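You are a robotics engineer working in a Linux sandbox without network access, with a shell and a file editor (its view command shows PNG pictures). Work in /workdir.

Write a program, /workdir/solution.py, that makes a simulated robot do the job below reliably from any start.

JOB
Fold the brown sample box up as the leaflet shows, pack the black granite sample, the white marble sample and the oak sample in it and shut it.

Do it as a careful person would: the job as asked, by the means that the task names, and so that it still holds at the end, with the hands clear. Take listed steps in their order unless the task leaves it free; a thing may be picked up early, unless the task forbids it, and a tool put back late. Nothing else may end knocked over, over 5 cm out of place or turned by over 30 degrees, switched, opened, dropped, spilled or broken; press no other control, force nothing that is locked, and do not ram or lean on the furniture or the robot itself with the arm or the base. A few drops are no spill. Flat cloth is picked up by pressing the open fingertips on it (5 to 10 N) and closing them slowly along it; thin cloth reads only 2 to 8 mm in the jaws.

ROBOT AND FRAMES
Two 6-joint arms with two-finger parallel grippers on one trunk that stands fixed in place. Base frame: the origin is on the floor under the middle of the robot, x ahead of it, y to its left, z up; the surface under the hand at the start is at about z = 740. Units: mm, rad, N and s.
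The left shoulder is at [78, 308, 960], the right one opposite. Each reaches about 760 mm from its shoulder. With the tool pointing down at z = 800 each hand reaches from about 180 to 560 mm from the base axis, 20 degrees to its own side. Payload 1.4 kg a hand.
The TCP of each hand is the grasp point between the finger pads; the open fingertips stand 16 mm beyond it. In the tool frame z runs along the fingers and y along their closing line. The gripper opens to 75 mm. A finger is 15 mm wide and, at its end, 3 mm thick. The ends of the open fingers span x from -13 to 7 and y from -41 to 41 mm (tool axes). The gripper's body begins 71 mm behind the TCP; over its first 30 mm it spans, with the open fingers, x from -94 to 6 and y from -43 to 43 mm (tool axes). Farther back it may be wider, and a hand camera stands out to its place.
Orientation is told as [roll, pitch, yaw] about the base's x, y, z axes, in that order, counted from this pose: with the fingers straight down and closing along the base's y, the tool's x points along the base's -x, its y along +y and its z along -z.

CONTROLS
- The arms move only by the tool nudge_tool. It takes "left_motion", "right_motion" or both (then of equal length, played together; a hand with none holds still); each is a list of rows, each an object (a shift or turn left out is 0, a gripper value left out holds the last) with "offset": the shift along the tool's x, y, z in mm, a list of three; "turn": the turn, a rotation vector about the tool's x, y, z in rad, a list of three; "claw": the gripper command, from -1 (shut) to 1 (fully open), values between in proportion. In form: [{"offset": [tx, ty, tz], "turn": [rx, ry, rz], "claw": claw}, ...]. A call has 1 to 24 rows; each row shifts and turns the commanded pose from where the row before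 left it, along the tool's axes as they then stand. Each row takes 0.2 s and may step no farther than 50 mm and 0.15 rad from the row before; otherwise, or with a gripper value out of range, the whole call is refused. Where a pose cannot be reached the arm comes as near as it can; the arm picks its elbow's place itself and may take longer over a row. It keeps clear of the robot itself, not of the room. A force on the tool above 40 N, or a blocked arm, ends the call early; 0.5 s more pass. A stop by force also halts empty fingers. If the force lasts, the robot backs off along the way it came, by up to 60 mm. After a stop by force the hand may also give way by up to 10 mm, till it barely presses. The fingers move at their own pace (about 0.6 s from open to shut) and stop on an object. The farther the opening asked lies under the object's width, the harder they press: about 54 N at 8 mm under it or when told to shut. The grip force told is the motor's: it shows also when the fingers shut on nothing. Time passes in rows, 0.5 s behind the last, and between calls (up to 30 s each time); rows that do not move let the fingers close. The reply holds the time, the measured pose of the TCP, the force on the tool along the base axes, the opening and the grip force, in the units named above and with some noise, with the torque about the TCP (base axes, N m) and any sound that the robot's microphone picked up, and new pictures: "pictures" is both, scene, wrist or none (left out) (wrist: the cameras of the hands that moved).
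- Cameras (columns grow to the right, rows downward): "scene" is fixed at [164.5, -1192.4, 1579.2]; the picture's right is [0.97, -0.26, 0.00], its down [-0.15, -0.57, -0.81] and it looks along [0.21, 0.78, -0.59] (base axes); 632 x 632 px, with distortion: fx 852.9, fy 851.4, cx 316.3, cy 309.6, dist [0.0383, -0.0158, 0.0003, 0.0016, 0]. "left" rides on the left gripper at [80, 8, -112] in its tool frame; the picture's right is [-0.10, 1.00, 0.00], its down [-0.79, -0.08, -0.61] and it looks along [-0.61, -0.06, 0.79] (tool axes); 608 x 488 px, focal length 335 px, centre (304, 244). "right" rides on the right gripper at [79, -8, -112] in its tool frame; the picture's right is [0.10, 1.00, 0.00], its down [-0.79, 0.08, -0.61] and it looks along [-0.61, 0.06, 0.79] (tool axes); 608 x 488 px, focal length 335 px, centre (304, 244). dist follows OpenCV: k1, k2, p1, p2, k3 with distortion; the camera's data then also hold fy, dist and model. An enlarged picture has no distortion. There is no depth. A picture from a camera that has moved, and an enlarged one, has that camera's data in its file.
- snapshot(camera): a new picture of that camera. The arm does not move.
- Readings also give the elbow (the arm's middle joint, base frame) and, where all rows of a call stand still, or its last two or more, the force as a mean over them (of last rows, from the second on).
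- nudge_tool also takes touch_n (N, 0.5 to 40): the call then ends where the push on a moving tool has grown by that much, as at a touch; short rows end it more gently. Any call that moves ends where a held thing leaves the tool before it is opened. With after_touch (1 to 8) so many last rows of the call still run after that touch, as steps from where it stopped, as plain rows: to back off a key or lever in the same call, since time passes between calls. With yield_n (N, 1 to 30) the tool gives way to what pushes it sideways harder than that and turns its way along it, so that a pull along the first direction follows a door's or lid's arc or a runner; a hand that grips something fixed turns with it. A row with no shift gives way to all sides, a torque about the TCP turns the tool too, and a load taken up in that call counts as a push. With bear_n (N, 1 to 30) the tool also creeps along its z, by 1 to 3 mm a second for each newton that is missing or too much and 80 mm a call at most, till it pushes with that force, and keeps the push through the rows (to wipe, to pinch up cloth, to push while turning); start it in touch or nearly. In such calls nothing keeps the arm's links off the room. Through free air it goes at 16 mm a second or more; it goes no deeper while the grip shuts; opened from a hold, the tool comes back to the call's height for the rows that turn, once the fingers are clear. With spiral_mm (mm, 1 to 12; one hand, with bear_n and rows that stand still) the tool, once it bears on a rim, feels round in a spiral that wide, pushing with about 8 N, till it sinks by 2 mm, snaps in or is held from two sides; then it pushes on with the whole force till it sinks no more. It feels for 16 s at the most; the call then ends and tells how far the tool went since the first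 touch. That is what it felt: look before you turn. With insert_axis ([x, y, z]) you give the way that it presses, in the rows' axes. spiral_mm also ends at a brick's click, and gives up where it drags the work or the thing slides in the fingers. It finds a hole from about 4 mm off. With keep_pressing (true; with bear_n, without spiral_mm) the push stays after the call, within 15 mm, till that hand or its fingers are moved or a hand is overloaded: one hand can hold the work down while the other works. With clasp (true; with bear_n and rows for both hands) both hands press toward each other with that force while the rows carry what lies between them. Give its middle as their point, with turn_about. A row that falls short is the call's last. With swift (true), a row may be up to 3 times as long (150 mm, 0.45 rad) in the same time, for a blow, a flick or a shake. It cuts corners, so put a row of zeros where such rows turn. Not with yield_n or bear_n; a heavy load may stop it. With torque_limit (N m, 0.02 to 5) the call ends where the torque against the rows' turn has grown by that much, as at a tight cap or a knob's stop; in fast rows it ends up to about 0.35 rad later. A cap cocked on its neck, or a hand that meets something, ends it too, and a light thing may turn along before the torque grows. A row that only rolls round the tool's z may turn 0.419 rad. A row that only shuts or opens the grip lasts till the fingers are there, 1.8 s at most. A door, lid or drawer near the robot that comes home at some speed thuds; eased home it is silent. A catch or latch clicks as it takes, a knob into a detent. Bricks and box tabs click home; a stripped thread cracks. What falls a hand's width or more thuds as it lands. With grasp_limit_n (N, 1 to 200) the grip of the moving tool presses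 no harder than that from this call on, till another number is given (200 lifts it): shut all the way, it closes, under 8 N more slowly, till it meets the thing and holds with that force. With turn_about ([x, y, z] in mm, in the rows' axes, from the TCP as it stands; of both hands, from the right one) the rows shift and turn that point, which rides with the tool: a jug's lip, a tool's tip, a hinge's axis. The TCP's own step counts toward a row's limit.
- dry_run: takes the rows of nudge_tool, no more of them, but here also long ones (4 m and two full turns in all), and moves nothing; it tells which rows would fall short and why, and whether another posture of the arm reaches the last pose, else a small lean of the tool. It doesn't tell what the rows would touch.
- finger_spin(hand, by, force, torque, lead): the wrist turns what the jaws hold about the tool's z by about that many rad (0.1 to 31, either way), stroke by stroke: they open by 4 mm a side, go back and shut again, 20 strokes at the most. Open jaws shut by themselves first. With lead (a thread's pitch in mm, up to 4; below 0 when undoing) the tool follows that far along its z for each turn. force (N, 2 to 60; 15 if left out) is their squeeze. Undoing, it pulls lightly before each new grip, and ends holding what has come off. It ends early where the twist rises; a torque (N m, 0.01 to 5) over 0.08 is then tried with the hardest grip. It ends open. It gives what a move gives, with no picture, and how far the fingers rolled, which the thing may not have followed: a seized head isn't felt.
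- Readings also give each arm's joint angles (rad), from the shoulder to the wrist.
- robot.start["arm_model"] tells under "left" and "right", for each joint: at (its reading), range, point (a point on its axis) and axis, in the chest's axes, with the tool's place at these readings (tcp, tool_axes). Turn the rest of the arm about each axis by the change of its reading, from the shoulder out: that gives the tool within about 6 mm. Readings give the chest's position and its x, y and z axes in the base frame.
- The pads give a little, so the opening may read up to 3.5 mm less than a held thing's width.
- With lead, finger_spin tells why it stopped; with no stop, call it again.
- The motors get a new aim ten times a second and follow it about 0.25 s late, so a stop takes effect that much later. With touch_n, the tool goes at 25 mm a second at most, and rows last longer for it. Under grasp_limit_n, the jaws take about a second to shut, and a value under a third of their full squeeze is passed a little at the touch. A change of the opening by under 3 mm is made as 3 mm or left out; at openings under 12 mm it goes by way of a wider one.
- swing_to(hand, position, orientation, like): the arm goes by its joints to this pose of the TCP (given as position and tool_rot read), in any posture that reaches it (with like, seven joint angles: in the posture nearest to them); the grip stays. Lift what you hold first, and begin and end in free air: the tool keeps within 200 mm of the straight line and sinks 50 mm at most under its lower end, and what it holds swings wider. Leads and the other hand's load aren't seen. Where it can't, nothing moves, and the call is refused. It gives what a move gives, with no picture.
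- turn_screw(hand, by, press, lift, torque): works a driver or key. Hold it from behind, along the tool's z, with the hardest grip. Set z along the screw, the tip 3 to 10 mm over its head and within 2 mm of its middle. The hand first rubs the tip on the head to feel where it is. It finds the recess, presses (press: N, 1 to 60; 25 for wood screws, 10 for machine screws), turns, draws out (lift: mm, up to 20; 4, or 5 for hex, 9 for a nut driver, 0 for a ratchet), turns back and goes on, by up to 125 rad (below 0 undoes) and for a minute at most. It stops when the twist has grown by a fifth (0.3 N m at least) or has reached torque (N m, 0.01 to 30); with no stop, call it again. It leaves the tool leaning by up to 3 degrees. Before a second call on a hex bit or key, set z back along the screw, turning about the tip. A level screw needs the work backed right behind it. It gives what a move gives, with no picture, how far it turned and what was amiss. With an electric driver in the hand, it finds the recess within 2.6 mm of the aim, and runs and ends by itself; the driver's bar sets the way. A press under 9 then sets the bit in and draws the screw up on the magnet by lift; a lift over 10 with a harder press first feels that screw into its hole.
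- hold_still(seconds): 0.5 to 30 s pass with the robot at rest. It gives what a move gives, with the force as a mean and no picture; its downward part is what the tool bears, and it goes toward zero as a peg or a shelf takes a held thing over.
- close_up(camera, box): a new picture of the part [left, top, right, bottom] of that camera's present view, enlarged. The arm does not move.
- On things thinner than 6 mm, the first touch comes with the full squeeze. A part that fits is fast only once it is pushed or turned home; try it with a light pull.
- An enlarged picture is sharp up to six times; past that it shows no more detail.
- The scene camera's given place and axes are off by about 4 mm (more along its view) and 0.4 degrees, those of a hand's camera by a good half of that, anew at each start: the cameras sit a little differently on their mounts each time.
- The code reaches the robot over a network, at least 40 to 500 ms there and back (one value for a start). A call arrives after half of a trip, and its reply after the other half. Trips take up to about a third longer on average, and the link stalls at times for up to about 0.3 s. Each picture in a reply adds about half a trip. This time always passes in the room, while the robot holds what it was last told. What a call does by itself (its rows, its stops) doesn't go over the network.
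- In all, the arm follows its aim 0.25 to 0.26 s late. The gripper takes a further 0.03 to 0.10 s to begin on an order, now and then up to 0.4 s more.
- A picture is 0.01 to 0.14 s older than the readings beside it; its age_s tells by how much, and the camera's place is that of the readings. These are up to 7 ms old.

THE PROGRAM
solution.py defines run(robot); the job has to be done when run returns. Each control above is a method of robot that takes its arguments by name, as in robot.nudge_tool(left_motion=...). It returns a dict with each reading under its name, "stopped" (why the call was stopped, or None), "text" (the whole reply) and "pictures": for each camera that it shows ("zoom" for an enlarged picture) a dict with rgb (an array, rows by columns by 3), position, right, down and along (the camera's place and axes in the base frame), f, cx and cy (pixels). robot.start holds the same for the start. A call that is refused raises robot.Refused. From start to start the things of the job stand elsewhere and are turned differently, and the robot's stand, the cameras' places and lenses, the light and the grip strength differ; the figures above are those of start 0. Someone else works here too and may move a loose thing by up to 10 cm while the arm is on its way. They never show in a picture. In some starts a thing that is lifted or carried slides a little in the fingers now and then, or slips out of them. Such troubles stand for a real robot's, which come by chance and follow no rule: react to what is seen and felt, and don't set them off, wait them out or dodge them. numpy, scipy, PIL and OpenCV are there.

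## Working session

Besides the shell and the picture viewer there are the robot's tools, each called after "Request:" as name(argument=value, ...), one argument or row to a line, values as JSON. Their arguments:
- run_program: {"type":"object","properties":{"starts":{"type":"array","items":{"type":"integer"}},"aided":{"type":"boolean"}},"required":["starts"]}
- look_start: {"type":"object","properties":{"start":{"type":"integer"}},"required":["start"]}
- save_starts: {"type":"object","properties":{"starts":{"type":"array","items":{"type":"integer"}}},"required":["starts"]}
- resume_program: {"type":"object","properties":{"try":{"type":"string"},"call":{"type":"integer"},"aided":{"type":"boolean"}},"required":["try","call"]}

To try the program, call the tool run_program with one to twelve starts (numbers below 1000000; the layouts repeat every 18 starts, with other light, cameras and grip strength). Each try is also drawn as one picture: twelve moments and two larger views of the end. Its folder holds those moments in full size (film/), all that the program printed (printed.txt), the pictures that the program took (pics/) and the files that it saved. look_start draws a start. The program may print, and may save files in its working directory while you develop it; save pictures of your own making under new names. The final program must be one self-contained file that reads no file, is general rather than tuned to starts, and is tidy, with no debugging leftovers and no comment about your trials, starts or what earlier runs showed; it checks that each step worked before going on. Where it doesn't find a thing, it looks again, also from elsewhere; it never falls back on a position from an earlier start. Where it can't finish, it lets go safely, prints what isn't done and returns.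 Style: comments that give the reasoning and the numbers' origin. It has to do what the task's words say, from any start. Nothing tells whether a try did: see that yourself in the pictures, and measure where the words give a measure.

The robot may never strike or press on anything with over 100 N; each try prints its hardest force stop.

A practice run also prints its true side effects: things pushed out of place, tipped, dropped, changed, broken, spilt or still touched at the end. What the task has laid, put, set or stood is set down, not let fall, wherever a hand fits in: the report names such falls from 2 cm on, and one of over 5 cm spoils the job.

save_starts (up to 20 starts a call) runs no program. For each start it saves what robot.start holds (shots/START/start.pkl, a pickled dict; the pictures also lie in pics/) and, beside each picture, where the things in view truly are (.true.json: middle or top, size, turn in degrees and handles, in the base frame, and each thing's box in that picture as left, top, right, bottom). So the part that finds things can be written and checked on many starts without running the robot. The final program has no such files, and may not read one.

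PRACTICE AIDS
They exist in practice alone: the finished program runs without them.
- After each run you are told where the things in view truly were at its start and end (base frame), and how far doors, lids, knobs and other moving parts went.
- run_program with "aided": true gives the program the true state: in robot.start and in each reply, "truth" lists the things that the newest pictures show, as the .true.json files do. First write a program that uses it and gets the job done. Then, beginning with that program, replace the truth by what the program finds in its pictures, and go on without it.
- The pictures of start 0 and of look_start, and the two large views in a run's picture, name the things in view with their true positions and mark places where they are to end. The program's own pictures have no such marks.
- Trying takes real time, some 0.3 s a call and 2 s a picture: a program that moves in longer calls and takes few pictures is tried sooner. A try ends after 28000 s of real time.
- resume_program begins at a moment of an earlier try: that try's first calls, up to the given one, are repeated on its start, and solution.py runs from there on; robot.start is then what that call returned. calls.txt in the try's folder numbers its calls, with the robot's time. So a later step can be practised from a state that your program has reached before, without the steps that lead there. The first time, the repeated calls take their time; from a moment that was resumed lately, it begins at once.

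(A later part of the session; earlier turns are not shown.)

```bash
cd /workdir && cat src/h_track.py src/k_stance.py src/l_site.py src/n_pack.py
```

```text
# ---------------------------------------------------------------- keeping track of the box
SLACK = np.r_[1.5, 1.5, 1.5, np.radians([0.4, 0.4, 0.4])]
OWN_SLACK = np.r_[0.3, 0.3, 1.5, np.radians([0.3, 0.3, 0.1])]


def spread_of(loose, pose=(10, 10, 3)):
    return np.r_[pose, [(loose[name][1] - loose[name][0]) / 4 if name in loose else 1.0 for name in NAMES]]


def agreement(views, box, panels):
    """How well the pictures show these panels' edges, and how much brown the whole box covers (25 pixels count as an edge point)."""
    score = 0
    for view in views:
        shape = np.zeros_like(view.open)
        for origin, axes, panel in zip(box.origins, box.axes, PANELS.values()):
            cv2.fillConvexPoly(shape, view.project(origin + panel.outline @ axes[:, :2].T).astype(np.int32), 1)
        score += Edges(view, box, panels).support().sum() + cv2.mean(view.card, shape)[0] * cv2.countNonZero(shape) / 25
    return score


def outline_share(view, box):
    """The share of the box's outline against the table that a picture shows where it should be."""
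    e = Edges(view, box)
    hits = e.support()[e.seen & ~e.backed] > 0
    return (hits.sum() + 4) / (len(hits) + 5)


def fit_from(views, box, loose, reach, capture):
    """The box as the pictures show it, if it has slid by up to reach and its loose creases {name: (from, to)} have moved."""
    for view in views:
        view.p, view.R = view.home
    wide = [name for name in loose if np.ptp(loose[name]) > 45]
    known = ~MOVES_WITH[:, [NAMES.index(name) for name in wide]].any(1)
    step = max(6, reach / 8)
    shifts, turns = np.arange(-reach, reach + 1, step), np.linspace(-1, 1, 2 * int(reach / step) + 1) * reach / 3
    pose = search(outline_parts(views, box, known), box.pose + pose_grid(shifts, shifts, turns), step, 150)[0]
    box = refine(views, Box(pose, box.angles), spread_of({}), [SLACK] * len(views), np.geomspace(capture, 3, 4).round(), known)[0]
    chained = [(PANELS[name].parent, name) for name in wide if PANELS[name].parent in wide]
    for names in chained + [(name,) for name in loose] * min(2, len(loose)):
        angles = pose_grid(*(np.arange(loose[name][0], loose[name][1] + 1, 3 if len(names) == 1 else 7) for name in names))
        box = max((box.folded(dict(zip(names, each))) for each in angles), key=lambda b: agreement(views, b, MOVES_WITH[:, NAMES.index(names[0])]))
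    return refine(views, box, spread_of(loose), [SLACK] * len(views), (4, 3, 2.5, 2.5))[0]


def fit_box(views, expected, loose):
    """The best of several fits that search ever more widely, and the share of its outline that each picture shows."""
    fits = []
    for reach, capture, good in ((24, 6, 0.93), (48, 12, 0.85), (120, 9, 0.5), (240, 12, 0)):
        box = fit_from(views, expected, loose, reach, capture)
        fits.append((box, [outline_share(view, box) for view in views], [(view.p, view.R) for view in views]))
        if min(fits[-1][1]) > good:
            break
    box, shares, cameras = max(fits, key=lambda fit: sum(fit[1]))
    for view, camera in zip(views, cameras):
        view.p, view.R = camera
    return box, shares


def information(camera, box):
    """What a picture tells of the box's pose and creases, given that the camera's own place is a little uncertain."""
    e = Edges(camera, box)
    J, K = (part / (2.5 * e.noise()[:, None]) for part in e.slopes())
    return J.T @ J - J.T @ K @ np.linalg.solve(K.T @ K + np.diag(SLACK ** -2), K.T @ J)


def doubt(H, loose):
    """How many times over the box is less well known than is needed: 1.5 mm, 0.6 degrees, and 1.5 degrees at a crease."""
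    sigma = np.sqrt(np.diag(np.linalg.inv(H + np.diag(spread_of(loose) ** -2))))
    return np.log(np.maximum(1, sigma / np.r_[1.5, 1.5, 0.6, [1.5] * len(NAMES)])).sum()


def best_view(rig, box, views, loose):
    """A picture (in a list) from where it adds most to the others, for the least travel."""
    H = sum(information(view, box) for view in views)
    target = np.mean([box.o] + [box.on(name, PANELS[name].length / 2) for name in loose], axis=0)
    still = [name for name, moves in zip(NAMES, MOVES_WITH[:, [NAMES.index(name) for name in loose]].any(1)) if not moves]
    blocks = box.blocks() + [part for t in np.linspace(0, 1, 5)
                             for part in box.folded({name: np.interp(t, (0, 1), loose[name]) for name in loose}).blocks(still)]
    options = []
    for h, arm in rig.arms.items():
        q = viewpoints(rig, h, target, (230, 400), blocks, 55)
        way = (np.abs(q - arm.aim) * PACE).max(1) + 500 * (rig.gap(h, q, 75, fixed=False) < 20)
        for k in np.argsort(way * rig.rng.uniform(0.3, 1, len(q)))[:25]:
            camera = Camera(rig, h, q[k])
            alike = any(np.linalg.norm(camera.p - view.p) < 100 for view in views)
            options.append((doubt(H + information(camera, box), loose) + way[k] / 1500 + alike, h, q[k]))
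    for cost, h, q in sorted(options, key=lambda option: option[0])[:6]:
        for view in look_from(rig, h, [q], blocks):
            return [view]
    return []


def look(rig, expected, loose, hands=()):
    """Find out how the box stands after a move that should have left it as expected."""
    box, views = expected, [View(rig, h) for h in hands]
    for attempt in range(4):
        views += best_view(rig, box, views, loose)
        if len(views) > 1:
            box, shares = fit_box(views, expected, loose)
            if min(shares) > 0.85 and doubt(sum(information(view, box) for view in views), loose) < 0.3 + 0.6 * len(loose):
                break
            if attempt and np.mean(shares) < 0.85:
                loose = {name: (max(0, angle - 22), angle + 22) for name, angle in expected.angles.items()
                         if name != "base" and not (rig.clicked and name in LATCHED)} | loose
    rig.box, rig.loose = Box(box.pose, expected.angles | {name: max(0, box.angles[name]) for name in loose}), {}
    return rig.box


def glance(rig, h, loose):
    """A last look from the hand that hovers over its work: it finds the box as that hand's own fingers will meet it."""
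    view = View(rig, h)
    box = refine([view], rig.box, spread_of({}, (2, 2, 0.5)), [OWN_SLACK], (12, 8, 5, 3, 2.5))[0]
    if outline_share(view, box) < 0.7 and not rig.rechecked:
        before = rig.box.pose
        rig.rechecked = np.linalg.norm((look(rig, rig.box, {}, [h]).pose - before) * [1, 1, 3]) < 6
        raise Moved
    rig.rechecked, rig.loose = False, loose
    rig.box = Box(box.pose, rig.box.angles)
    return rig.box


# ---------------------------------------------------------------- choosing how to stand
# Points along the four edges of the shut fingers from the tips up (measured in close-ups).
SHUT_FINGERS = A([(x, side * np.interp(d, [0, 26, 65], [3, 6.3, 20]), -d)
                  for d in np.arange(0, 50, 0.5) for x in (6.5, -6.2 - 0.87 * d) for side in (1, -1)])


def lowest(R):
    """How far the middle of the fingertips stands over their lowest corner."""
    return 6.4 * np.abs(R[..., 2, 0]) + 3 * np.abs(R[..., 2, 1])


def against(box, name, u, v, R):
    """Where the shut fingertips are when they lie behind (u, v) of a panel and touch its outer face or its edge."""
    panel = PANELS[name]
    P = SHUT_FINGERS @ np.swapaxes(R, -1, -2) @ box.frames[name][1] + [u, v, 0]
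    behind = (P[..., 0] <= panel.length) & (P[..., 1] >= panel.lo[1]) & (P[..., 1] <= panel.hi[1])
    return box.on(name, u, v, -CARD / 2) - (P[..., 2] * behind).max(-1)[..., None] * box.frames[name][1][:, 2]


def strain(rig, h, q, room, width, blocks=(), near=(), press=0):
    """Cost of arm postures: joints near their limits, a nearly straight elbow, and little room to the body, the table and the panels."""
    floor = block([0, 0, TABLE - 50], [2000, 2000, 50])
    gap = np.minimum(rig.gap(h, q, width, (), blocks), rig.gap(h, q, width, (), [floor, *near], fingers=False))
    if press:
        gap = np.minimum(gap, rig.gap(h, rig.arms[h].pressing(q, press), width, ()) + 5)
    return (400 * np.maximum(0, 0.2 - room) + 2000 * np.maximum(0, 0.03 - room) + 70 * np.maximum(0, 1 - q[..., 2])
            + 2 * np.maximum(0, 15 - gap) + 20 * np.maximum(0, 3 - gap))


AWKWARD = 100


def whim(rig, n):
    """A little chance in the costs of n options, which grows with each setback: what has failed is then tried another way."""
    return 5 * min(rig.setbacks, 4) * rig.rng.uniform(0, 1, n)


def stance(rig, path, tools, own, spots, blocks, near, width=0.0, hold_width=60.0):
    """Choose the hand that works, which of the ways (path and tools, with their own costs) it takes, and where and how the other holds.

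    blocks are kept clear of the working fingers too, near only of the rest of that hand.
    """
    spot, turn, tilt = pose_grid(range(len(spots)), range(0, 360, 15), (-30, -15, 0, 15, 30)).T
    Rh = rots(EZ, turn) @ rots(EY, tilt) @ DOWN
    ph = spots[spot.astype(int)] + lowest(Rh)[:, None] * EZ
    own, best = own + whim(rig, len(own)), (math.inf,)
    for h in HANDS:
        arm, mate = rig.arms[h], rig.arms[other(h)]
        q, room = arm.ik(path, tools)
        ways = np.argsort(own + 400 * np.maximum(0, 0.2 - room.min(1)))[:80]
        q, cost = q[ways], own[ways] + strain(rig, h, q[ways], room[ways], width, blocks, near).max(1)
        qh, room = mate.ik(ph, Rh)
        holds = np.flatnonzero(room >= min(0.1, room.max()))
        hold = 0.3 * np.abs(tilt[holds]) + strain(rig, mate.name, qh[holds], room[holds], hold_width, [*blocks, *near], press=16)
        qh = A([qh[holds], mate.pressing(qh[holds], 16)])
        for i in np.argsort(cost)[:40]:
            fair, crowded = np.flatnonzero(cost[i] + hold < best[0]), np.zeros(len(holds))
            for posture in q[i]:
                if len(fair):
                    gap = rig.gap(mate.name, qh[:, fair], hold_width, [(posture, width)], fixed=False).min(0)
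                    crowded[fair] = np.maximum(crowded[fair], 0.5 * np.maximum(0, 40 - gap) + 20 * np.maximum(0, 10 - gap))
                    fair = fair[cost[i] + hold[fair] + crowded[fair] < best[0]]
            if len(fair):
                k = fair[np.argmin((hold + crowded)[fair])]
                best = cost[i] + hold[k] + crowded[k], h, ways[i], (ph[holds[k]], Rh[holds[k]])
    return best


def patch(box, name, us, vs):
    """Places on a flat panel for the holding hand."""
    return A([box.on(name, u, v, CARD / 2) for u in us for v in vs])


def leaning(e, lean, tilt, flip):
    """Jaws closing along e; the tool's top leans toward e by lean, and about e by tilt."""
    return rv(cross(EZ, e) * math.radians(lean)) @ rv(e * math.radians(tilt)) @ np.c_[cross(e * flip, -EZ), e * flip, -EZ]


def choose(rig, options, poses, cost, width, blocks=(), near=(), hands=HANDS, press=0, lift=0):
    """The hand and the option whose poses strain the arm least."""
    table = [poses(*option) for option in options]
    p, R = A([[p for p, R in row] for row in table]), A([[R for p, R in row] for row in table])
    if lift:
        p, R = np.concatenate([p, p[:, [0, -1]] + lift * EZ], 1), np.concatenate([R, R[:, [0, -1]]], 1)
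    own, best = A([cost(*option) for option in options]) + whim(rig, len(options)), None
    for h in hands:
        q, room = rig.arms[h].ik(p, R)
        total = own + strain(rig, h, q, room, width, blocks, near, press).max(1)
        if best is None or total.min() < best[0]:
            best = total.min(), h, options[total.argmin()], q[total.argmin()]
    return best


# ---------------------------------------------------------------- where to work
def footprint(box):
    return np.vstack([np.linspace(box.on(name, *a), box.on(name, *b), 2 + int(np.linalg.norm(b - a) / 30))[1:]
                      for name, panel in PANELS.items() for a, b in zip(panel.outline, np.roll(panel.outline, 1, 0))])


def job(hands, table, own, feet, press=0):
    """What a job costs for a stack of poses of the box. table: for each way to do it, the tool's poses in the box's frame."""
    def cost(rig, poses):
        p = placed(poses, A([[p for p, R in row] for row in table]))
        R = np.einsum("bij,okjl->bokil", rots(EZ, poses[:, 2]), A([[R for p, R in row] for row in table]))
        best = np.full(len(poses), 500.0)
        for h in hands:
            q, room = rig.arms[h].ik(p, R)
            rough = own + 400 * np.maximum(0, 0.2 - room).max(-1)
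            fair = np.nonzero(rough < np.minimum(70, rough.min(1, keepdims=True) + 15))
            np.minimum.at(best, fair[0], own[fair[1]] + strain(rig, h, q[fair], room[fair], 70, press=press).max(-1))
        return best + 3 * np.maximum(0, 15 - look_up(rig.firm, placed(poses, feet)).min(1))
    return cost


def stroke_job(name):
    o, Rp = Box([0, 0, 0]).frames[name]
    e = Rp[:, 0]
    options = [(v, tilt, flip) for v in (-15, 15) for tilt in (-10, 0, 10) for flip in (1, -1)]
    table = [[(o + v * Rp[:, 1] - 20 * e + flip * R[:, 1] * w / 2 + 2 * EZ, R)
              for R, w in ((leaning(e, 4, tilt, flip), 75), (leaning(e, -42, tilt, flip), 50))] for v, tilt, flip in options]
    return job(HANDS, table, A([0.9 * abs(tilt) for v, tilt, flip in options]), A([o - 35 * e, o - 10 * e]), 20)


def upright_job(side):
    box = Box([0, 0, 0], {side: 80})
    table = [[(p + lift * EZ, R) for lift in (0, 55)] for p, R in (wall_grip(box, side, -3, *grip) for grip in GRIPS)]
    return job(HANDS, table, A([0.3 * abs(tilt) for v, tilt, flip in GRIPS]), A([[0, 0, TABLE]]))


def pack_job():
    options = [(tilt * flip, flip) for tilt in (0, -20) for flip in (1, -1)]
    table = [[(A([*place, TABLE + z]), leaning(EY, 0, *o)) for place, z in zip(PLACES, (10, 80, 80))] for o in options]
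    return job(["left"], table, A([0.5 * abs(tilt) for tilt, flip in options]), A([[0, 0, TABLE]]))


def both_hands(x, y, turn, skew=(0, 0)):
    """A job for two hands: the ranges of the box's pose in which stance() finds room for both arms."""
    def cost(rig, poses):
        lo, hi = A([x, y, turn]).T
        skewed = poses - np.outer((poses[:, :2] - [350, 0]) @ skew, EZ)
        feet = placed(poses, pose_grid((-65, 65), (-80, 80), [TABLE]))
        return (np.abs(skewed - np.clip(skewed, lo, hi)) @ [1, 1, 3] + 0.07 * np.maximum(0, -80 - poses[:, 1])
                + 3 * np.maximum(0, 10 - look_up(rig.firm, feet).min(1)))
    return cost


EARS_JOB = both_hands((350, 390), (-205, 30), (-11, -4), (0, 0.035))
ROLL_JOB = both_hands((290, 415), (-200, 60), (6, 14), (0.1, -0.03))
LID_JOB = both_hands((320, 430), (-200, 75), (0, 12))


def site(rig, box, job, effort, later, turn, elsewhere):
    """The pose of the box, not far from its present one, from which a job (and if cheaply, the later ones) is best done."""
    edge = footprint(Box([0, 0, 0], box.angles))
    now = look_up(rig.clear, placed(box.pose[None], edge)).min()

    def ranked(d):
        d = np.vstack([np.zeros(3), d if turn else d[d[:, 2] == 0]])
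        cost = 0.03 * np.linalg.norm(d * [1, 1, 3], axis=1) + 8 * d.any(1) + 40 * elsewhere * (np.linalg.norm(d * [1, 1, 3], axis=1) < 30)
        for t in (1, 0.75, 0.5, 0.25):
            way = placed(box.pose + t * d, edge)
            cost = cost + 3 * np.maximum(0, 50 - look_up(rig.firm, way.mean(1)))
            cost = cost + 2 * np.maximum(0, (15 if t == 1 else min(now, 8)) - look_up(rig.clear, way).min(1)) * d.any(1)
            d, cost = d[cost < cost.min() + 60], cost[cost < cost.min() + 60]
        for weight, limit, each in [(1, 500, job)] + [(0.3, 30, each) for each in later]:
            cost = cost + weight * np.minimum(each(rig, box.pose + d), limit)
            keep = np.argsort(cost)[:600]
            d, cost = d[keep], cost[keep]
        return d, cost
    coarse = ranked(pose_grid(range(-180, 181, 20), range(-360, 361, 30), np.arange(-90, 91, 7.5)))[0]
    fine = coarse[:4, None] + pose_grid((-10, 0, 10), range(-20, 21, 10), (-2.5, 0, 2.5))
    tried = []
    for d, cost in zip(*ranked(np.vstack([coarse[:200], *fine]))):
        if len(tried) == 20 or tried and cost > min(tried)[0]:
            break
        if all(np.linalg.norm((d - before) * [1, 1, 4]) > 22 for total, *before in tried):
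            tried.append((cost + max(0, effort(Box(box.pose + d, box.angles)) - 30), *d))
    return box.pose + min(tried)[1:]


# ---------------------------------------------------------------- packing
PLACES = [(38, 24), (-38, 24), (0, -41)]


def seek_sample(rig, kind):
    """Look for a sample where it was lost, and then at one spot of the table after another."""
    spots = GRID[50:90:20, 40:140:20].reshape(-1, 3)
    spots, blocks = spots[look_up(rig.firm, spots) > -30], rig.box.blocks()
    for spot in [rig.lost_at, *spots[np.argsort(np.linalg.norm(spots - rig.lost_at, axis=1))]]:
        h, views = HANDS[int(spot[1] < -100)], []
        for _ in range(2):
            views += look_from(rig, h, viewpoints(rig, h, spot, (280, 450), blocks, 55)[:4], blocks)
        pose = find_sample(views, kind, around(spot, 224), TABLE + BOARD / 2) if views else None
        if pose is not None:
            return pose
    raise Failed("the %s sample isn't to be seen" % kind)


def set_down(rig, h, over, put, blocks):
    """Carry what the hand holds over a place and lower it till it bears. Gives how much higher the hand stays than asked."""
    arm = rig.arms[h]
    withdraw(rig, h, 85)
    rig.travel(h, arm.ik(*above(arm, *over, 0))[0], blocks=blocks)
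    arm.learn()
    if arm.width > 40:
        rig.go(h, *put, step=10)
    return rig.error(h)[2]


def pack(rig, box, kind):
    place = PLACES[SAMPLES.index(kind)]
    sample = rig.samples.pop(kind) if kind in rig.samples else seek_sample(rig, kind)
    rig.lost_at = A([*sample[:2], TABLE])

    def poses(across, tilt, flip, end):
        R = leaning(Rz(sample[2] + 90 * across) @ EY, 0, tilt, flip)
        R1 = Rz(box.pose[2] + 180 * end - sample[2]) @ R
        p = A([*sample[:2], TABLE + 3 + lowest(R)])
        return [(p + 85 * EZ, R), (p, R), (box.at(*place, 80), R1), (box.at(*place, 1 + lowest(R)), R1)]
    options = [(across, tilt * flip, flip, end) for across in (0, 1) for tilt in range(-40, 11, 10) for flip in (1, -1) for end in (0, 1)]
    cost, h, option, q = choose(rig, options, poses, lambda across, tilt, flip, end: 25 * across + 0.5 * abs(tilt), 60, near=box.blocks())
    yield cost
    arm = rig.arms[h]
    clear_of(rig, h, q, box.blocks())
    reach(rig, {h: (*poses(*option)[0], 1)}, box.blocks())
    seen = find_sample([View(rig, h)], kind, around(sample, 112))
    if seen is None:
        raise Moved
    seen[2] -= 180 * round((seen[2] - sample[2]) / 180)
    if np.linalg.norm(seen - sample) > 20:
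        rig.samples[kind] = seen
        raise Moved
    sample = seen
    high, take, over, put = poses(*option)
    rig.go(h, take[0] + 38 * EZ, take[1], step=15)
    arm.learn()
    rig.go(h, *take, step=6)
    rig.go(h, take[0] + (rig.error(h)[2] + 4) * EZ, take[1])
    rig.play({h: [(arm.aim, -1, None)]}, rest=3, grasp_limit_n=200)
    if not 44 < arm.width < 64:
        raise Failed("the %s sample isn't in the jaws" % kind)
    rig.lost_at = (take[0] + put[0]) / 2
    inside = set_down(rig, h, over, put, box.blocks()) < 23
    if not inside:
        set_down(rig, h, high, take, box.blocks())
    if arm.width < 40:
        raise Failed("the %s sample has slipped out" % kind)
    rig.lost_at = arm.tip()
    rig.play({h: [(arm.aim, claw_of(arm.width + 10), None)]})
    withdraw(rig, h, 110)
    if not inside:
        raise Failed("the %s sample doesn't go down into the box" % kind)
    glance(rig, h, {})
    find_sample([View(rig, h)], kind, around(put[0], 28), TABLE + CARD)
    rig.done.add(kind + " sample")
```

```bash
cd /workdir && cat src/e_vis.py src/f_survey.py src/g_room.py
```

```text
# ---------------------------------------------------------------- pictures
# Corners of a finger, from the middle of its tip's inner edge, and the gripper's body in the right hand's picture.
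FINGER_HULL = A([(6.5, 0, 0), (6.5, 3, 0), (-6.2, 0, 0), (-93, 0, -67), (6.5, 0, -87), (6.5, 22, -65), (6.5, 26, -90)])
BODY_IN_PICTURE = A([(15, 372), (285, 358), (295, 400), (500, 400), (500, 488), (15, 488)])
PLATE_POINTS = pose_grid(range(-156, 165, 20), range(-420, 421, 20), (800, 850))
CARD_OVER_TABLE = 0.565  # in log(red / blue); a camera's colour cast shifts both alike


class Camera:
    """A hand's camera at a posture of its arm."""

    def __init__(self, rig, h, q):
        self.arm, self.mate = rig.arms[h], rig.arms[other(h)]
        self.q, self.width, self.mate_q, self.mate_width = q, self.arm.width, self.mate.q, self.mate.width
        self.f, self.centre = self.arm.f, self.arm.centre
        self.place()

    def place(self):
        """Place the camera by the arm's calibration as it now is, and mark what the robot itself hides."""
        self.tip, R = self.arm.true(self.q)
        self.p, self.R = self.arm.camera(self.tip, R)
        self.home = self.p, self.R
        hidden = np.zeros(self.arm.shape, np.uint8)
        cv2.fillPoly(hidden, [BODY_IN_PICTURE if self.arm.side < 0 else BODY_IN_PICTURE * [-1, 1] + [608, 0]], 1)
        for side in (1, -1):
            corners = self.project(self.tip + ((FINGER_HULL + [0, self.width / 2, 0]) * [1, side, 1]) @ R.T)
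            cv2.fillConvexPoly(hidden, cv2.convexHull(corners.astype(np.int32)), 1)
        for centre, radius in zip(*self.mate.balls(self.mate_q + self.mate.cal[:6], self.mate_width)):
            depth = (centre - self.p) @ self.R[:, 2]
            if depth > 30:
                cv2.circle(hidden, self.project(centre).astype(int), int((radius + 5) * self.f / depth), 1, -1)
        ahead = PLATE_POINTS[(PLATE_POINTS - self.p) @ self.R[:, 2] > 10]
        if len(ahead):
            cv2.fillConvexPoly(hidden, cv2.convexHull(self.project(ahead).astype(np.int32)), 1)
        self.open = 1 - cv2.dilate(hidden, np.ones((13, 13), np.uint8))

    def project(self, P):
        d = (P - self.p) @ self.R
        return self.centre + self.f * d[..., :2] / np.maximum(d[..., 2:], 5)

    def at(self, field, P):
        """A field's pixels at points of the room; 0 outside the picture."""
        u, v = np.moveaxis(np.clip(self.project(P), -1, 2000).astype(int), -1, 0)
        inside = (u > 0) & (v > 0) & (u < field.shape[1]) & (v < field.shape[0])
        return field[v * inside, u * inside] * inside.reshape(inside.shape + (1,) * (field.ndim - 2))

    def move(self, shift, turn):
        self.p, self.R = self.tip + shift + rv(turn) @ (self.p - self.tip), rv(turn) @ self.R


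class View(Camera):
    """A picture from a hand's camera, taken now."""

    def __init__(self, rig, h):
        self.rgb = rig.call("snapshot", camera=h)["pictures"][h]["rgb"]
        super().__init__(rig, h, rig.arms[h].q + rig.arms[h].lag)

    def place(self):
        super().place()
        colour = cv2.GaussianBlur(self.rgb.astype(np.float32), (0, 0), 0.7) + 8
        red, green, blue = np.moveaxis(colour, -1, 0)
        # In strong light the red channel is full before the others; card and table both have green^2 = 1.12 red blue.
        red = np.where(red > 256, np.maximum(red, green * green / blue / 1.12), red)
        self.light = green
        self.warmth = np.log(red / blue) - self.arm.cast[0]
        self.green = cv2.GaussianBlur(np.log(green * green / red / blue), (0, 0), 2) - self.arm.cast[1]
        self.brown = red - blue * math.exp(self.arm.cast[0])
        self.card = np.clip((self.warmth - CARD_OVER_TABLE / 2) / 0.12, -1, 1) * self.open
        self.table = (np.abs(self.warmth) < 0.25) & (self.green > -0.045) & (self.open > 0)


def placed(poses, P):
    """Points of a thing at the origin, for each of a stack of poses (x, y, degrees)."""
    flat = P.reshape(-1, 3) @ np.swapaxes(rots(EZ, poses[:, 2]), 1, 2) + (poses * [1, 1, 0])[:, None]
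    return flat.reshape(len(poses), *P.shape)


def search(parts, poses, step, size):
    """The pose at which outlines best part a colour from its surroundings, from coarse to fine, and its score.

    parts: (view, field that is +1 on the colour and -1 off it, outline points, their outward normals).
    """
    while True:
        score = 0
        for view, field, P, N in parts:
            k = max(1, int(step / 6))
            points = np.vstack([P[::k] - step * N[::k], P[::k] + step * N[::k]])
            signs = np.repeat([k, -k], len(points) // 2)
            score = score + np.concatenate([view.at(field, placed(some, points)) @ signs
                                            for some in np.array_split(poses, 1 + len(poses) // 1000)])
        if step < 4:
            return poses[score.argmax()], score.max()
        step /= 2
        near = pose_grid(*[(-1, 0, 1)] * 3) * [step, step, math.degrees(step / size)]
        poses = np.unique((poses[np.argsort(-score)[:int(4 * step)], None] + near).reshape(-1, 3).round(3), axis=0)


# ---------------------------------------------------------------- seeing the box
def edge_points():
    """Every 6 mm round each panel: the panel, the panel whose crease this is (0 at a cut edge), place, outward normal."""
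    rows = []
    for k, (name, panel) in enumerate(PANELS.items()):
        creases = [(j, p) for j, p in enumerate(PANELS.values()) if p.parent == name or (j == k and p.parent)]
        for a, b in zip(panel.outline, np.roll(panel.outline, -1, 0)):
            length, t = np.linalg.norm(b - a), unit(b - a)
            n = A([t[1], -t[0]]) * np.sign(A([t[1], -t[0]]) @ (a - panel.outline.mean(0)))
            for s in np.linspace(3, length - 3, max(1, int(length / 6))):
                u, v = a + s * t
                crease = 0
                for j, p in creases:
                    uj, vj, _ = (panel.at + panel.axes @ [u, v, 0] - p.at) @ p.axes
                    if abs(uj) < 0.8 and p.lo[1] < vj < p.hi[1]:
                        crease = j
                tab = name == "inner" and n[0] > 0.9 and 33.5 < abs(v) < 67
                rows.append((k, crease, u + 3.2 * tab, v, 0, *n, 0))
    rows = A(rows)
    return rows[:, 0].astype(int), rows[:, 1].astype(int), rows[:, 2:5], rows[:, 5:]


def half_planes(outline):
    hull = cv2.convexHull(outline.astype(np.float32))[:, 0].astype(float)
    t = unit(np.roll(hull, -1, 0) - hull)
    n = np.c_[t[:, 1], -t[:, 0]]
    n *= np.sign(dot(n, hull - hull.mean(0)))[:, None]
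    return np.resize(np.c_[n, -dot(n, hull)], (8, 3))


def lineage(name):
    return [name] + lineage(PANELS[name].parent) if PANELS[name].parent else []


EDGE_PANEL, EDGE_CREASE, EDGE_AT, EDGE_OUT = edge_points()
ALL = np.full(len(NAMES), True)
BOUNDS = A([half_planes(panel.outline) for panel in PANELS.values()])
MOVES_WITH = A([[crease in lineage(name) for crease in NAMES] for name in NAMES])


def first_hit(box, eye, P, own):
    """How far along the rays from the eye to P (1 at P) a panel other than their own is met; inf if none is."""
    e = np.einsum("kij,ki->kj", box.axes, eye - box.origins)[:, None]
    d = (P - eye) @ box.axes
    t = -e[..., 2] / (d[..., 2] + 1e-9)
    hit = e + t[..., None] * d
    hit[..., 2] = 1
    inside = ((hit @ np.swapaxes(BOUNDS, 1, 2)).max(-1) < 0.5) & (t > 0)
    inside[own, np.arange(len(P))] = False
    return np.where(inside, t, np.inf).min(0)


class Edges:
    """The edge points of some panels (a mask) as a view should show them."""

    def __init__(self, view, box, panels=ALL):
        i = np.nonzero(panels[EDGE_PANEL])[0]
        self.view, self.box, self.panel = view, box, EDGE_PANEL[i]
        axes = box.axes[self.panel]
        middle = box.origins[self.panel] + np.einsum("nij,nj->ni", axes, EDGE_AT[i])
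        self.N, normal, ray = np.einsum("nij,nj->ni", axes, EDGE_OUT[i]), axes[..., 2], middle - view.p
        aside = unit(cross(cross(normal, self.N), ray))
        aside *= np.sign(dot(aside, self.N))[:, None]
        self.backed = first_hit(box, view.p, middle + 5 * aside, self.panel) < np.inf
        # Against the table the brown ends with the face that is turned to the camera, for a cut edge is dark.
        dark_line = self.backed & (dot(self.N, ray) < 0)
        self.P = middle - (CARD / 2 * np.sign(dot(normal, ray)) * ~dark_line)[:, None] * normal
        self.uv = view.project(self.P)
        self.n = unit(view.project(self.P + aside) - self.uv)
        self.within = A([self.P - 3 * self.N, self.P - 3 * self.N - 3 * aside])
        covered = first_hit(box, view.p, self.P - aside, self.panel) < 1 - 4 / np.linalg.norm(ray, axis=1)
        crease = EDGE_CREASE[i] > 0
        self.seen = ~covered & ~(crease & self.backed) & (view.at(view.open, self.P + 3 * aside) > 0) & (view.at(view.open, self.P - 3 * aside) > 0)

    def match(self, reach):
        """For the seen points: the strongest step in brown within reach (pixels), and how far out it lies."""
        uv, n, view = self.uv[self.seen], self.n[self.seen], self.view
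        s = np.arange(-reach - 1, reach + 1.01, 0.5)
        q = (uv[:, None] + s[:, None] * n[:, None] - 0.5)[..., ::-1].transpose(2, 0, 1)
        backed = self.backed[self.seen, None]
        value = np.where(backed, *(map_coordinates(field, q, order=1, mode="nearest") for field in (view.light, view.brown)))
        step, s = (value[:, :-4] - value[:, 4:]) / (value.max(1, keepdims=True).clip(0) + 25), s[2:-2]
        step = np.where(backed, 0.7 * np.abs(step), step) * map_coordinates(view.open, q, order=0)[:, 2:-2]
        step *= 1 - 0.3 * (s / reach) ** 2
        best = step.max(1)
        w = np.maximum(0, step - 0.6 * best[:, None]) * (np.abs(s - s[step.argmax(1)][:, None]) < 2)
        return best, dot(w, s) / (w.sum(1) + 1e-9)

    def support(self, reach=2.5):
        """For each point: up to 1 where the picture shows the edge, below 0 where it doesn't or shows no card."""
        out = 2.0 * np.minimum(self.view.at(self.view.card, self.within).max(0), 0)
        out[self.seen] += np.clip(self.match(reach)[0] / 0.08 - 1, -1, 1)
        return out

    def slopes(self):
        """How the seen points move outward in the picture with the box's pose and creases, and with the camera's place."""
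        view, box = self.view, self.box
        P, uv, normal = self.P[self.seen], self.uv[self.seen], self.n[self.seen]
        G = np.c_[normal * view.f, -dot(normal, uv - view.centre)] @ view.R.T / ((P - view.p) @ view.R[:, 2:])
        creases = dot(cross(P[:, None] - box.origins, G[:, None]), -box.axes[..., 1]) * MOVES_WITH[self.panel[self.seen]]
        return np.c_[G[:, :2], np.radians(np.c_[cross(P - box.o, G)[:, 2], creases])], -np.c_[G, cross(P - view.tip, G)]

    def noise(self):
        return np.where(self.backed[self.seen], 3.0, 1.0)


def refine(views, box, spread, slack, reaches=(6, 4, 3, 2.5, 2.5), panels=ALL):
    """Fit the box to the pictures' edges (Gauss-Newton). Gives the box and the information matrix of the pictures.

    spread: how far its pose and its angles may be off; slack: how far each camera may be. The cameras stay where it puts them.
    """
    prior = np.concatenate([spread, *slack]) ** -2.0
    x, n = np.zeros(len(prior)), len(spread)
    start = np.r_[box.pose, list(box.angles.values())]
    for reach in reaches:
        H, g = np.zeros((len(x), len(x))), -prior * x
        for k, view in enumerate(views):
            e = Edges(view, box, panels)
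            strength, off = e.match(reach)
            J = np.zeros((len(off), len(x)))
            J[:, :n], J[:, n + 6 * k:n + 6 * k + 6] = e.slopes()
            w = (strength > 0.07) / (e.noise() ** 2 + (off / max(0.6, reach / 4)) ** 2)
            H, g = H + (J.T * w) @ J, g + J.T @ (w * off)
        step = np.linalg.solve(H + np.diag(prior), g)
        x += step
        box = Box((start + x[:n])[:3], dict(zip(NAMES, (start + x[:n])[3:])))
        for k, view in enumerate(views):
            view.move(*step[n + 6 * k:n + 6 * k + 6].reshape(2, 3))
    return box, H


def viewpoints(rig, h, target, distances, blocks, steepest=45, n=2500):
    """Postures from which a hand's camera has the target in the part of its picture that the fingers leave free."""
    arm, rng = rig.arms[h], rig.rng
    ray = A([-sind(20), 0, cosd(20)])
    R = rots(EZ, rng.uniform(0, 360, n)) @ rots(EY, steepest * rng.uniform(0, 1, n) ** 0.5) @ rots(EZ, rng.uniform(0, 360, n)) @ DOWN @ Ry(20)
    eye = target - rng.uniform(*distances, (n, 1)) * (R @ ray)
    tip = eye - R @ arm.cam_p
    q, room = arm.ik(tip, R)
    q = q[(room > 0.1) & (tip[:, 2] > TABLE + 70) & (q[:, 1] > -0.43) & (q[:, 2] < 2.35)]
    return q[rig.gap(h, q, 75, (), [block([0, 0, TABLE], [2000, 2000, 30]), *blocks]) > 25]


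# ---------------------------------------------------------------- the first look round
def rest_pose(rig, h):
    arm = rig.arms[h]
    return arm.ik(A([270, 380 * arm.side, 900.0]), Rz(20 * arm.side) @ DOWN)[0]


def park(rig, h, blocks):
    withdraw(rig, h)
    rig.travel(h, rest_pose(rig, h), blocks=blocks, rest=0)


def move_to(rig, h, q, claw, blocks, rest=1, stay=False):
    """Take an arm to a posture; the other arm makes room first if it is in the way, unless it is to stay."""
    withdraw(rig, h)
    if not stay and rig.gap(h, np.linspace(rig.arms[h].aim, q, 9)[2:], 75, fixed=False).min() < 15:
        if np.abs(rig.arms[other(h)].aim - rest_pose(rig, other(h))).max() > 0.1:
            park(rig, other(h), blocks)
    rig.travel(h, q, claw, blocks, rest)


def look_from(rig, h, postures, blocks=()):
    """A picture (in a list) from the first of these postures to which there is a way."""
    for q in postures:
        try:
            move_to(rig, h, q, 1.0, blocks, rest=2)
        except Failed:
            continue
        return [View(rig, h)]
    return []


def high_views(rig, h, aside):
    arm, views = rig.arms[h], []
    for inward, pitch in ((0, 0), (45, 0), (40, 28), (0, 28)):
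        turn = Rz(-arm.side * (inward + aside) - 8 * (h == "right"))
        q, room = arm.ik(arm.base + turn @ [255 + pitch, 0, 0] + np.arange(30, -60, -5)[:, None] * EZ, turn @ Ry(-pitch) @ DOWN)
        views += look_from(rig, h, [q[np.argmax(room > 0.05)]])
    return views


def close_views(rig, h, box, taken):
    """Pictures of the blank from postures that differ as much as they can from one another."""
    views = []
    beyond = [block([footprint(box)[:, 0].max() + 510, 0, TABLE], [500, 2000, 270])]
    for y in (60, -40, -200, 60, -120, 0):
        q = viewpoints(rig, h, box.at(0, y), (230, 340), beyond)
        if len(q):
            apart = np.linalg.norm((q[:, None] - A([view.q for view in taken + views])) * [1, 1, 1, 1, 1.5, 0.6], axis=2).min(1)
            views += look_from(rig, h, q[np.argsort(-apart)[len(q) // 10:][:3]], beyond)
    return views


def colour_cast(views):
    """The table's warmth and green in one camera: it makes the lower of two peaks as far apart as table and card."""
    warmth, green = np.hstack([A([v.warmth, v.green])[:, (v.open > 0) & (v.light > 90)] for v in views])
    count = cv2.GaussianBlur(np.histogram(warmth, 200, (-0.5, 1.5))[0].astype(float), (1, 0), 0, sigmaY=3)[:, 0]
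    apart = round(100 * CARD_OVER_TABLE)
    table = (count[:-apart] * count[apart:]).argmax() / 100 - 0.495
    return A([table, np.percentile(green[np.abs(warmth - table) < 0.15], 70)])


def fingertips(views):
    """Where the open fingers' tips are (tool axes) and where they show: the fingers are what never looks brown."""
    brown, view, found = np.max([v.brown for v in views], axis=0), views[0], []
    R = view.arm.true(view.q)[1]
    for side in (1, -1):
        tip = A([4.8, side * (view.width / 2 + 2), 0])
        u, v = view.project(view.tip + R @ tip).astype(int)
        window = brown[v - 25:v + 30, u - 40:u + 40]
        if np.median(window) > 40:
            finger = window < 0.55 * np.median(window)
            labels = cv2.connectedComponents(finger.astype(np.uint8))[1]
            rows, columns = np.nonzero(labels == np.bincount(labels[finger], minlength=1).argmax())
            if rows.min() > 0:
                found.append((tip, A([u - 39.5 + columns[rows < rows.min() + 3].mean(), v - 25 + rows.min()])))
    return found


FLAT = np.r_[np.full(3, 1e-3), np.full(len(NAMES), 1e-3)]


def outline_parts(views, box, panels=ALL):
    """The box's outline against the table, in its own frame, for search()."""
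    parts = []
    for view in views:
        e = Edges(view, box, panels)
        parts.append((view, view.card, (e.P[~e.backed] - box.o) @ box.R + TABLE * EZ, e.N[~e.backed] @ box.R))
    return parts


def locate_camera(view, box, rough):
    """Move a view's camera to where the flat blank puts it. Gives how many edge points fit (0 if too few) and the information matrix."""
    if rough:
        poses = box.pose + pose_grid(range(-48, 49, 12), range(-48, 49, 12), range(-9, 10, 3))
        seen = Box(search(outline_parts([view], box), poses, 12, 200)[0])
        turn = math.radians(box.pose[2] - seen.pose[2]) * EZ
        view.move(box.o + rv(turn) @ (view.tip - seen.o) - view.tip, turn)
        refine([view], box, FLAT, [np.r_[15, 15, 15, 0.05, 0.05, 0.05]], (20, 14, 10))
    H = refine([view], box, FLAT, [np.r_[8, 8, 8, 0.03, 0.03, 0.03]], (7, 5, 3, 2.5, 2.5))[1]
    e = Edges(view, box)
    hits = e.support(1.5)[e.seen & ~e.backed] > 0
    return hits.sum() * (hits.sum() > (70 if rough else 40) and hits.mean() > 0.8), H[-6:, -6:]


def find_blank(views):
    """The blank's pose. From afar it looks much the same end for end, so both ways round are fitted closely."""
    parts = outline_parts(views, Box([400, 0, 0]))
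    first = search(parts, pose_grid(range(150, 701, 30), range(-500, 501, 30), range(-180, 180, 10)), 28, 200)[0]
    reverse = np.r_[Box(first).at(0, -135)[:2], first[2] - 180 * np.sign(first[2] + 1e-3)]
    second = search(parts, reverse + pose_grid(range(-60, 61, 15), range(-60, 61, 15), range(-10, 11, 5)), 14, 200)[0]
    fits = []
    for pose in (first, second):
        fits.append(sum(locate_camera(view, Box(pose), True)[0] for view in views))
        for view in views:
            view.place()
    return Box((first, second)[np.argmax(fits)]) if max(fits) else None


CAL_SIGMA = np.r_[np.radians([0.7, 1, 1, 2.2, 2, 2]), 2.3, 2.3, 2.3, np.radians([0.25] * 3), 0.5, 0.7, 0.7, 2.7, 2.7, 2.7, np.radians([0.45] * 3)]


def calibrate(rig, views, box, rough):
    """Fit both arms' joint offsets, sag and camera mounts, and the blank's pose, to where the blank puts the cameras."""
    tips = {h: fingertips([v for v in views if v.arm.name == h]) for h in HANDS}
    shots = []
    for view in views:
        fitting, H = locate_camera(view, box, rough)
        if fitting:
            scatter = np.linalg.inv(H + 1e-6 * np.eye(6)) + np.diag([0.6] * 3 + [0.002] * 3) ** 2
            shots.append((view, np.linalg.cholesky(np.linalg.inv(scatter)).T))

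    def misfit(x):
        cal, turn = dict(zip(HANDS, x[:-3].reshape(2, -1))), Rz(x[-1])
        out = []
        for view, weight in shots:
            arm = view.arm
            p, R = arm.camera(*arm.true(view.q, cal[arm.name]), cal[arm.name])
            p, R = (p - box.o - [*x[-3:-1], 0]) @ turn + box.o, turn.T @ R @ view.R.T
            out.append(weight @ np.r_[p + R @ (view.tip - view.p) - view.tip, logr(R)])
        for h in HANDS:
            p, R = rig.arms[h].camera(np.zeros(3), np.eye(3), cal[h])
            for tip, pixel in tips[h]:
                d = (tip - p) @ R
                out.append((views[0].centre + views[0].f * d[:2] / d[2] - pixel) / 1.2)
        return np.concatenate(out + [x[:-3] / np.tile(CAL_SIGMA, 2), x[-3:] / 50])
    fit = least_squares(misfit, np.r_[rig.arms["left"].cal, rig.arms["right"].cal, 0, 0, 0], loss="soft_l1", f_scale=2.0, x_scale=np.r_[CAL_SIGMA, CAL_SIGMA, 1, 1, 1], ftol=1e-4)
    rig.arms["left"].cal, rig.arms["right"].cal = fit.x[:-3].reshape(2, -1)
    for view in views:
        view.place()
    fitting = [view for (view, weight), misses in zip(shots, fit.fun[:6 * len(shots)].reshape(-1, 6)) if np.abs(misses).max() < 5]
    return Box(box.pose + fit.x[-3:]), fitting


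# ---------------------------------------------------------------- the table and what stands on it
CELL, CORNER, CELLS = 10.0, A([-200.0, -900.0]), (110, 160)
GRID = np.stack([*np.meshgrid(*(CORNER[i] + CELL * np.arange(CELLS[i]) for i in (0, 1)), indexing="ij"), np.full(CELLS, TABLE)], -1)


def depth_map(inside):
    """How far each cell of the table's plane lies inside a region (below 0: outside)."""
    a, b = (cv2.distanceTransform(m.astype(np.uint8), cv2.DIST_L2, 5) for m in (inside, ~inside))
    return CELL * (a - b - 0.5 * np.sign(a - b))


def look_up(field, P):
    return map_coordinates(field, np.moveaxis((P[..., :2] - CORNER) / CELL, -1, 0), order=1, mode="nearest")


def rectangle(half_x, half_y, step):
    """Points round a rectangle about the origin, and their outward normals."""
    P, N = [], []
    for axis, (along, across) in enumerate(((half_x, half_y), (half_y, half_x))):
        for side in (1, -1):
            normal = side * np.eye(3)[1 - axis]
            for t in np.linspace(-0.8, 0.8, round(2 * along / step)):
                P.append(t * along * np.eye(3)[axis] + across * normal)
                N.append(normal)
    return A(P), A(N)


def colour_field(view, kind):
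    """+1 where a picture has the colour of a kind of thing, -1 where it hasn't, 0 where it can't tell."""
    light = view.light / np.percentile(view.light[view.open > 0], 70)
    if kind == "oak":
        return np.clip((view.warmth - 0.73) / 0.08, -1, light > 0.5) * view.open
    grey, dark = (np.abs(view.warmth) < 0.25) & ~view.table, light < 0.6
    return np.where(grey, 2.0 * dark - 1 if kind == "black" else ~dark, -1) * view.open


def find_leaflet(views):
    """Blocks for the leaflet: a white board, 420 mm wide, that leans back from its foot to a height of 265 mm."""
    P, N = rectangle(80, 210, 10)
    lean = Ry(-64)
    P, N = (P[N[:, 0] < 1] + 80 * EX) @ lean.T + TABLE * EZ, N[N[:, 0] < 1] @ lean.T
    pose, score = search([(view, colour_field(view, "white"), P, N) for view in views],
                         pose_grid(range(300, 900, 30), range(-600, 601, 30), range(-60, 61, 10)), 28, 200)
    foot, R = A([*pose[:2], TABLE]), Rz(pose[2])
    return [block(foot + R @ lean @ [150, 0, -50], [150, 210, 50], R @ lean)] if score > len(P) else []


SAMPLES = ("black", "white", "oak")
SAMPLE_HALF, SAMPLE_THICK, BOARD = (30, 25), 20, 12


def find_sample(views, kind, places, foot=TABLE + BOARD):
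    """Pose of a sample near one of the places (x, y; 14 mm apart), or None."""
    P, N = rectangle(*SAMPLE_HALF, 6)
    low, top = P + foot * EZ, P + (foot + SAMPLE_THICK) * EZ
    fields = [(view, colour_field(view, kind)) for view in views]
    pose = search([(*pair, np.vstack([low, top]), np.vstack([N, N])) for pair in fields],
                  np.vstack([np.c_[places, np.full(len(places), turn)] for turn in range(0, 180, 30)]), 11, 45)[0]
    rings = placed(pose[None], A([top - 6 * N, (low + top) / 2 + 16 * N]))[0]
    in_sight = sum(view.at(view.open, rings).mean(1) for view in views)
    inside, outside = sum(view.at(field, rings).mean(1) for view, field in fields) / (in_sight + 1e-6)
    return pose if in_sight[0] > 0.6 and inside > 0.4 and outside < -0.3 else None


def around(centre, radius):
    places = pose_grid(*[np.arange(-radius, radius + 1, 14)] * 2)
    return centre[:2] + places[np.linalg.norm(places, axis=1) <= radius]


def map_table(rig, views, box):
    """Where the table is firm (within its edges) and where it is clear of other things."""
    seen, bare = (sum(view.at(field(view), GRID).astype(int) for view in views) for field in (lambda v: v.open, lambda v: v.table))
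    bare = (bare > 0.3 * seen).astype(np.uint8)
    blank = np.zeros_like(bare)
    for name, panel in PANELS.items():
        corners = A([box.on(name, *corner)[1::-1] for corner in panel.outline])
        cv2.fillPoly(blank, [np.round((corners - CORNER[::-1]) / CELL).astype(np.int32)], 1)
    cell = np.ones((3, 3), np.uint8)
    labels = cv2.connectedComponents(cv2.morphologyEx(cv2.morphologyEx(cv2.morphologyEx(bare, cv2.MORPH_OPEN, cell[1:, 1:]) * bare | blank, cv2.MORPH_CLOSE, cell), cv2.MORPH_OPEN, cell))[1]
    bare = labels == np.bincount(labels[blank > 0]).argmax()
    firm = np.zeros_like(blank)
    cv2.fillConvexPoly(firm, cv2.convexHull(np.argwhere(bare & (cv2.dilate(blank, cell) == 0))[:, ::-1].astype(np.int32)), 1)
    rig.firm = depth_map(firm > 0)
    rig.clear = depth_map(cv2.morphologyEx(firm * ~bare * (GRID[..., 0] > 180), cv2.MORPH_OPEN, np.ones((5, 5), np.uint8)) == 0)
```

```bash
cd /workdir && for d in runs/073_*; do echo $d; grep -E "^  sample" $d/log.txt | tail -6; done; grep -h -A60 "STEP lid" runs/073_*/log.txt | grep -E "^  look"
```

```text
runs/073_start36
  sample black [410.   68.8 113. ] ([403.0, 74.0, 762.0], 111.0)
  sample black [402.2 -53.4  -7. ] ([394.0, -52.0, 753.0], 178.0)
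  sample white [488.5  99.8 109.5] ([484.0, 100.0, 762.0], 104.0)
  sample white [331.3 -51.9   3.5] ([321.0, -47.0, 753.0], 0.0)
  sample oak [569.8 127.8 109.5] ([564.0, 127.0, 762.0], 110.0)
  sample oak [ 372.2 -120.4    0. ] ([361.0, -116.0, 753.0], 0.0)
runs/073_start38
  sample black [497.2 248.2 100.5] ([512.0, 237.0, 762.0], 99.0)
  sample black [374.4   0.6  10.5] ([373.0, -7.0, 753.0], 7.0)
  sample white [413.2 237.   97. ] ([428.0, 228.0, 762.0], 92.0)
  sample white [292.8 -12.2  10.5] ([300.0, -17.0, 753.0], 7.0)
  sample oak [329.2 228.5  97. ] ([343.0, 220.0, 762.0], 98.0)
  sample oak [342.1 -71.6  10.5] ([344.0, -75.0, 753.0], 8.0)
runs/073_start41
  sample black [400.  117.2 116.5] ([412.0, 111.0, 762.0], 115.0)
  sample black [378.2 -39.1   7. ] ([378.0, -46.0, 753.0], 6.0)
  sample white [478.5 150.8 109.5] ([490.0, 143.0, 762.0], 108.0)
  sample white [298.4 -54.9   7. ] ([302.0, -56.0, 753.0], 6.0)
  sample oak [554.2 184.2 116.5] ([569.0, 175.0, 762.0], 114.0)
  sample oak [ 342.3 -115.1    7. ] ([347.0, -118.0, 753.0], 6.0)
runs/073_start42
  sample black [460.  181.8 143. ] ([470.0, 187.0, 762.0], 142.0)
  sample white [406.8 117.5 139.5] ([415.0, 123.0, 762.0], 135.0)
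  sample oak [350.8  55.8 143. ] ([360.0, 58.0, 762.0], 141.0)
runs/073_start43
  sample black [444.5  12.8  60. ] ([450.0, 18.0, 762.0], 61.0)
  sample white [371.8  57.5  53. ] ([378.0, 63.0, 762.0], 54.0)
  sample oak [301.8 102.2  60. ] ([305.0, 108.0, 762.0], 60.0)
runs/073_start44
  sample black [265.5  88.2  97. ] ([267.0, 84.0, 762.0], 94.0)
  sample white [349.5  88.2  90. ] ([352.0, 86.0, 762.0], 87.0)
  sample oak [436.2  91.   93.5] ([437.0, 88.0, 762.0], 93.0)
runs/073_start45
  sample black [302.8 151.8  79.5] ([312.0, 155.0, 762.0], 80.0)
  sample black [358.8  -4.    0. ] ([366.0, 0.0, 753.0], 2.0)
  sample white [384.  132.   70.5] ([395.0, 136.0, 762.0], 73.0)
  sample white [288.5  -8.2   3.5] ([299.0, -3.0, 753.0], 3.0)
  sample oak [468.  112.5  79.5] ([478.0, 117.0, 762.0], 79.0)
  sample oak [320.7 -76.8   0. ] ([331.0, -69.0, 753.0], 1.0)
runs/073_start47
  sample black [567.2 310.2 130.5] ([568.0, 302.0, 762.0], 129.0)
  sample black [365.3 -15.6   7. ] ([358.0, -15.0, 753.0], 6.0)
  sample white [500.2 257.  123.5] ([500.0, 251.0, 762.0], 122.0)
  sample white [294.5 -20.7  10.5] ([286.0, -20.0, 753.0], 6.0)
  sample oak [433.  206.5 127. ] ([431.0, 200.0, 762.0], 128.0)
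  sample oak [338.7 -82.5  10.5] ([327.0, -84.0, 753.0], 8.0)
runs/073_start48
  sample black [435.5 249.   49.5] ([443.0, 251.0, 762.0], 49.0)
  sample black [381.8  28.3  10.5] ([387.0, 33.0, 753.0], 10.0)
  sample white [494.2 187.5  40.5] ([504.0, 193.0, 762.0], 42.0)
  sample white [311.5  14.6  10.5] ([315.0, 20.0, 753.0], 11.0)
  sample oak [558.5 131.5  49.5] ([566.0, 134.0, 762.0], 48.0)
  sample oak [355.7 -45.   10.5] ([362.0, -41.0, 753.0], 10.0)
runs/073_start49
  sample black [262.8 145.5 130.5] ([281.0, 143.0, 762.0], 133.0)
  sample black [361.   -3.3  10.5] ([376.0, -6.0, 753.0], 11.0)
  sample white [330.  201.5 127. ] ([346.0, 197.0, 762.0], 126.0)
  sample white [280.2 -18.7  10.5] ([296.0, -20.0, 753.0], 9.0)
  sample oak [391.8 257.5 130.5] ([411.0, 252.0, 762.0], 132.0)
  sample oak [324.6 -75.8  10.5] ([339.0, -79.0, 753.0], 10.0)
runs/073_start50
  sample black [430.  171.8 100.5] ([432.0, 176.0, 762.0], 100.0)
  sample white [516.8 183.   93.5] ([516.0, 187.0, 762.0], 93.0)
  sample oak [598.  194.2 100.5] ([601.0, 198.0, 762.0], 99.0)
runs/073_start53
  sample white [558.8 231.8  60. ] ([555.0, 234.0, 762.0], 63.0)
  sample white [359.3  70.1   3.5] ([355.0, 74.0, 753.0], 2.0)
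  sample oak [480.5 265.2  70.5] ([477.0, 267.0, 762.0], 69.0)
  sample oak [487.6 263.6  70.5] ([482.0, 267.0, 762.0], 68.0)
  sample oak [484.9 266.4  67. ] ([482.0, 267.0, 762.0], 68.0)
  sample oak [395.    4.7   7. ] ([390.0, 9.0, 753.0], 3.0)
  look 760 lllrl [0.92, 0.88, 0.97, 0.97, 0.97] [363.7 -69.3  -0.6] back87 lid91 flap48 | err [ 0.3 -0.2 -0.7] top-3 inner3 lid-3 flap-37 fw-3 fbe-7 nbe-8 nw18 cpu40.8
  look 620 lllrr [0.98, 0.9, 0.88, 0.99, 0.91] [329.1 -24.3   9.8] back89 lid89 flap52 | err [-1.9  3.3 -0.2] lid-4 flap-35 fw46 nbe-7 fbe-8 nw-11 cpu36.7
  look 729 ll [0.99, 0.96] [331.7 -65.3   7.9] back85 lid92 flap90 | err [-2.7  4.3 -0.6] flap4 fbe-6 nw-3 cpu2.1
  look 639 ll [0.98, 0.9] [319.5 -22.8   1.3] back91 lid85 flap49 | err [ 2.   0.3 -0.6] back4 lid-9 flap-36 fbe-7 nbe-3 cpu3.8
  look 610 lrr [0.98, 1.0, 0.97] [328.5 -31.2   7.9] back82 lid96 flap86 | err [-0.2  2.6 -0.4] back-5 lid3 nbe-3 cpu8.3
  look 580 lr [0.98, 0.97] [342.    5.5  10.6] back86 lid91 flap91 | err [-0.4  3.5 -0.6] inner3 flap5 fbe-4 cpu2.3
  look 553 ll [0.97, 0.96] [323.  -25.6  10. ] back82 lid93 flap89 | err [-1.3  4.1  0.1] top5 inner-5 back-5 flap3 fbe-6 nbe-3 cpu2.0
  look 572 ll [0.98, 0.99] [321.2 -25.9   9.8] back85 lid92 flap91 | err [-3.   3.9 -0.1] top5 inner-5 lid-3 flap6 fbe-6 nbe-3 cpu4.1
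  look 615 lr [0.98, 0.99] [392.8  50.5   1.1] back87 lid91 flap92 | err [-1.   2.9 -0.1] lid-3 flap6 cpu2.0
```

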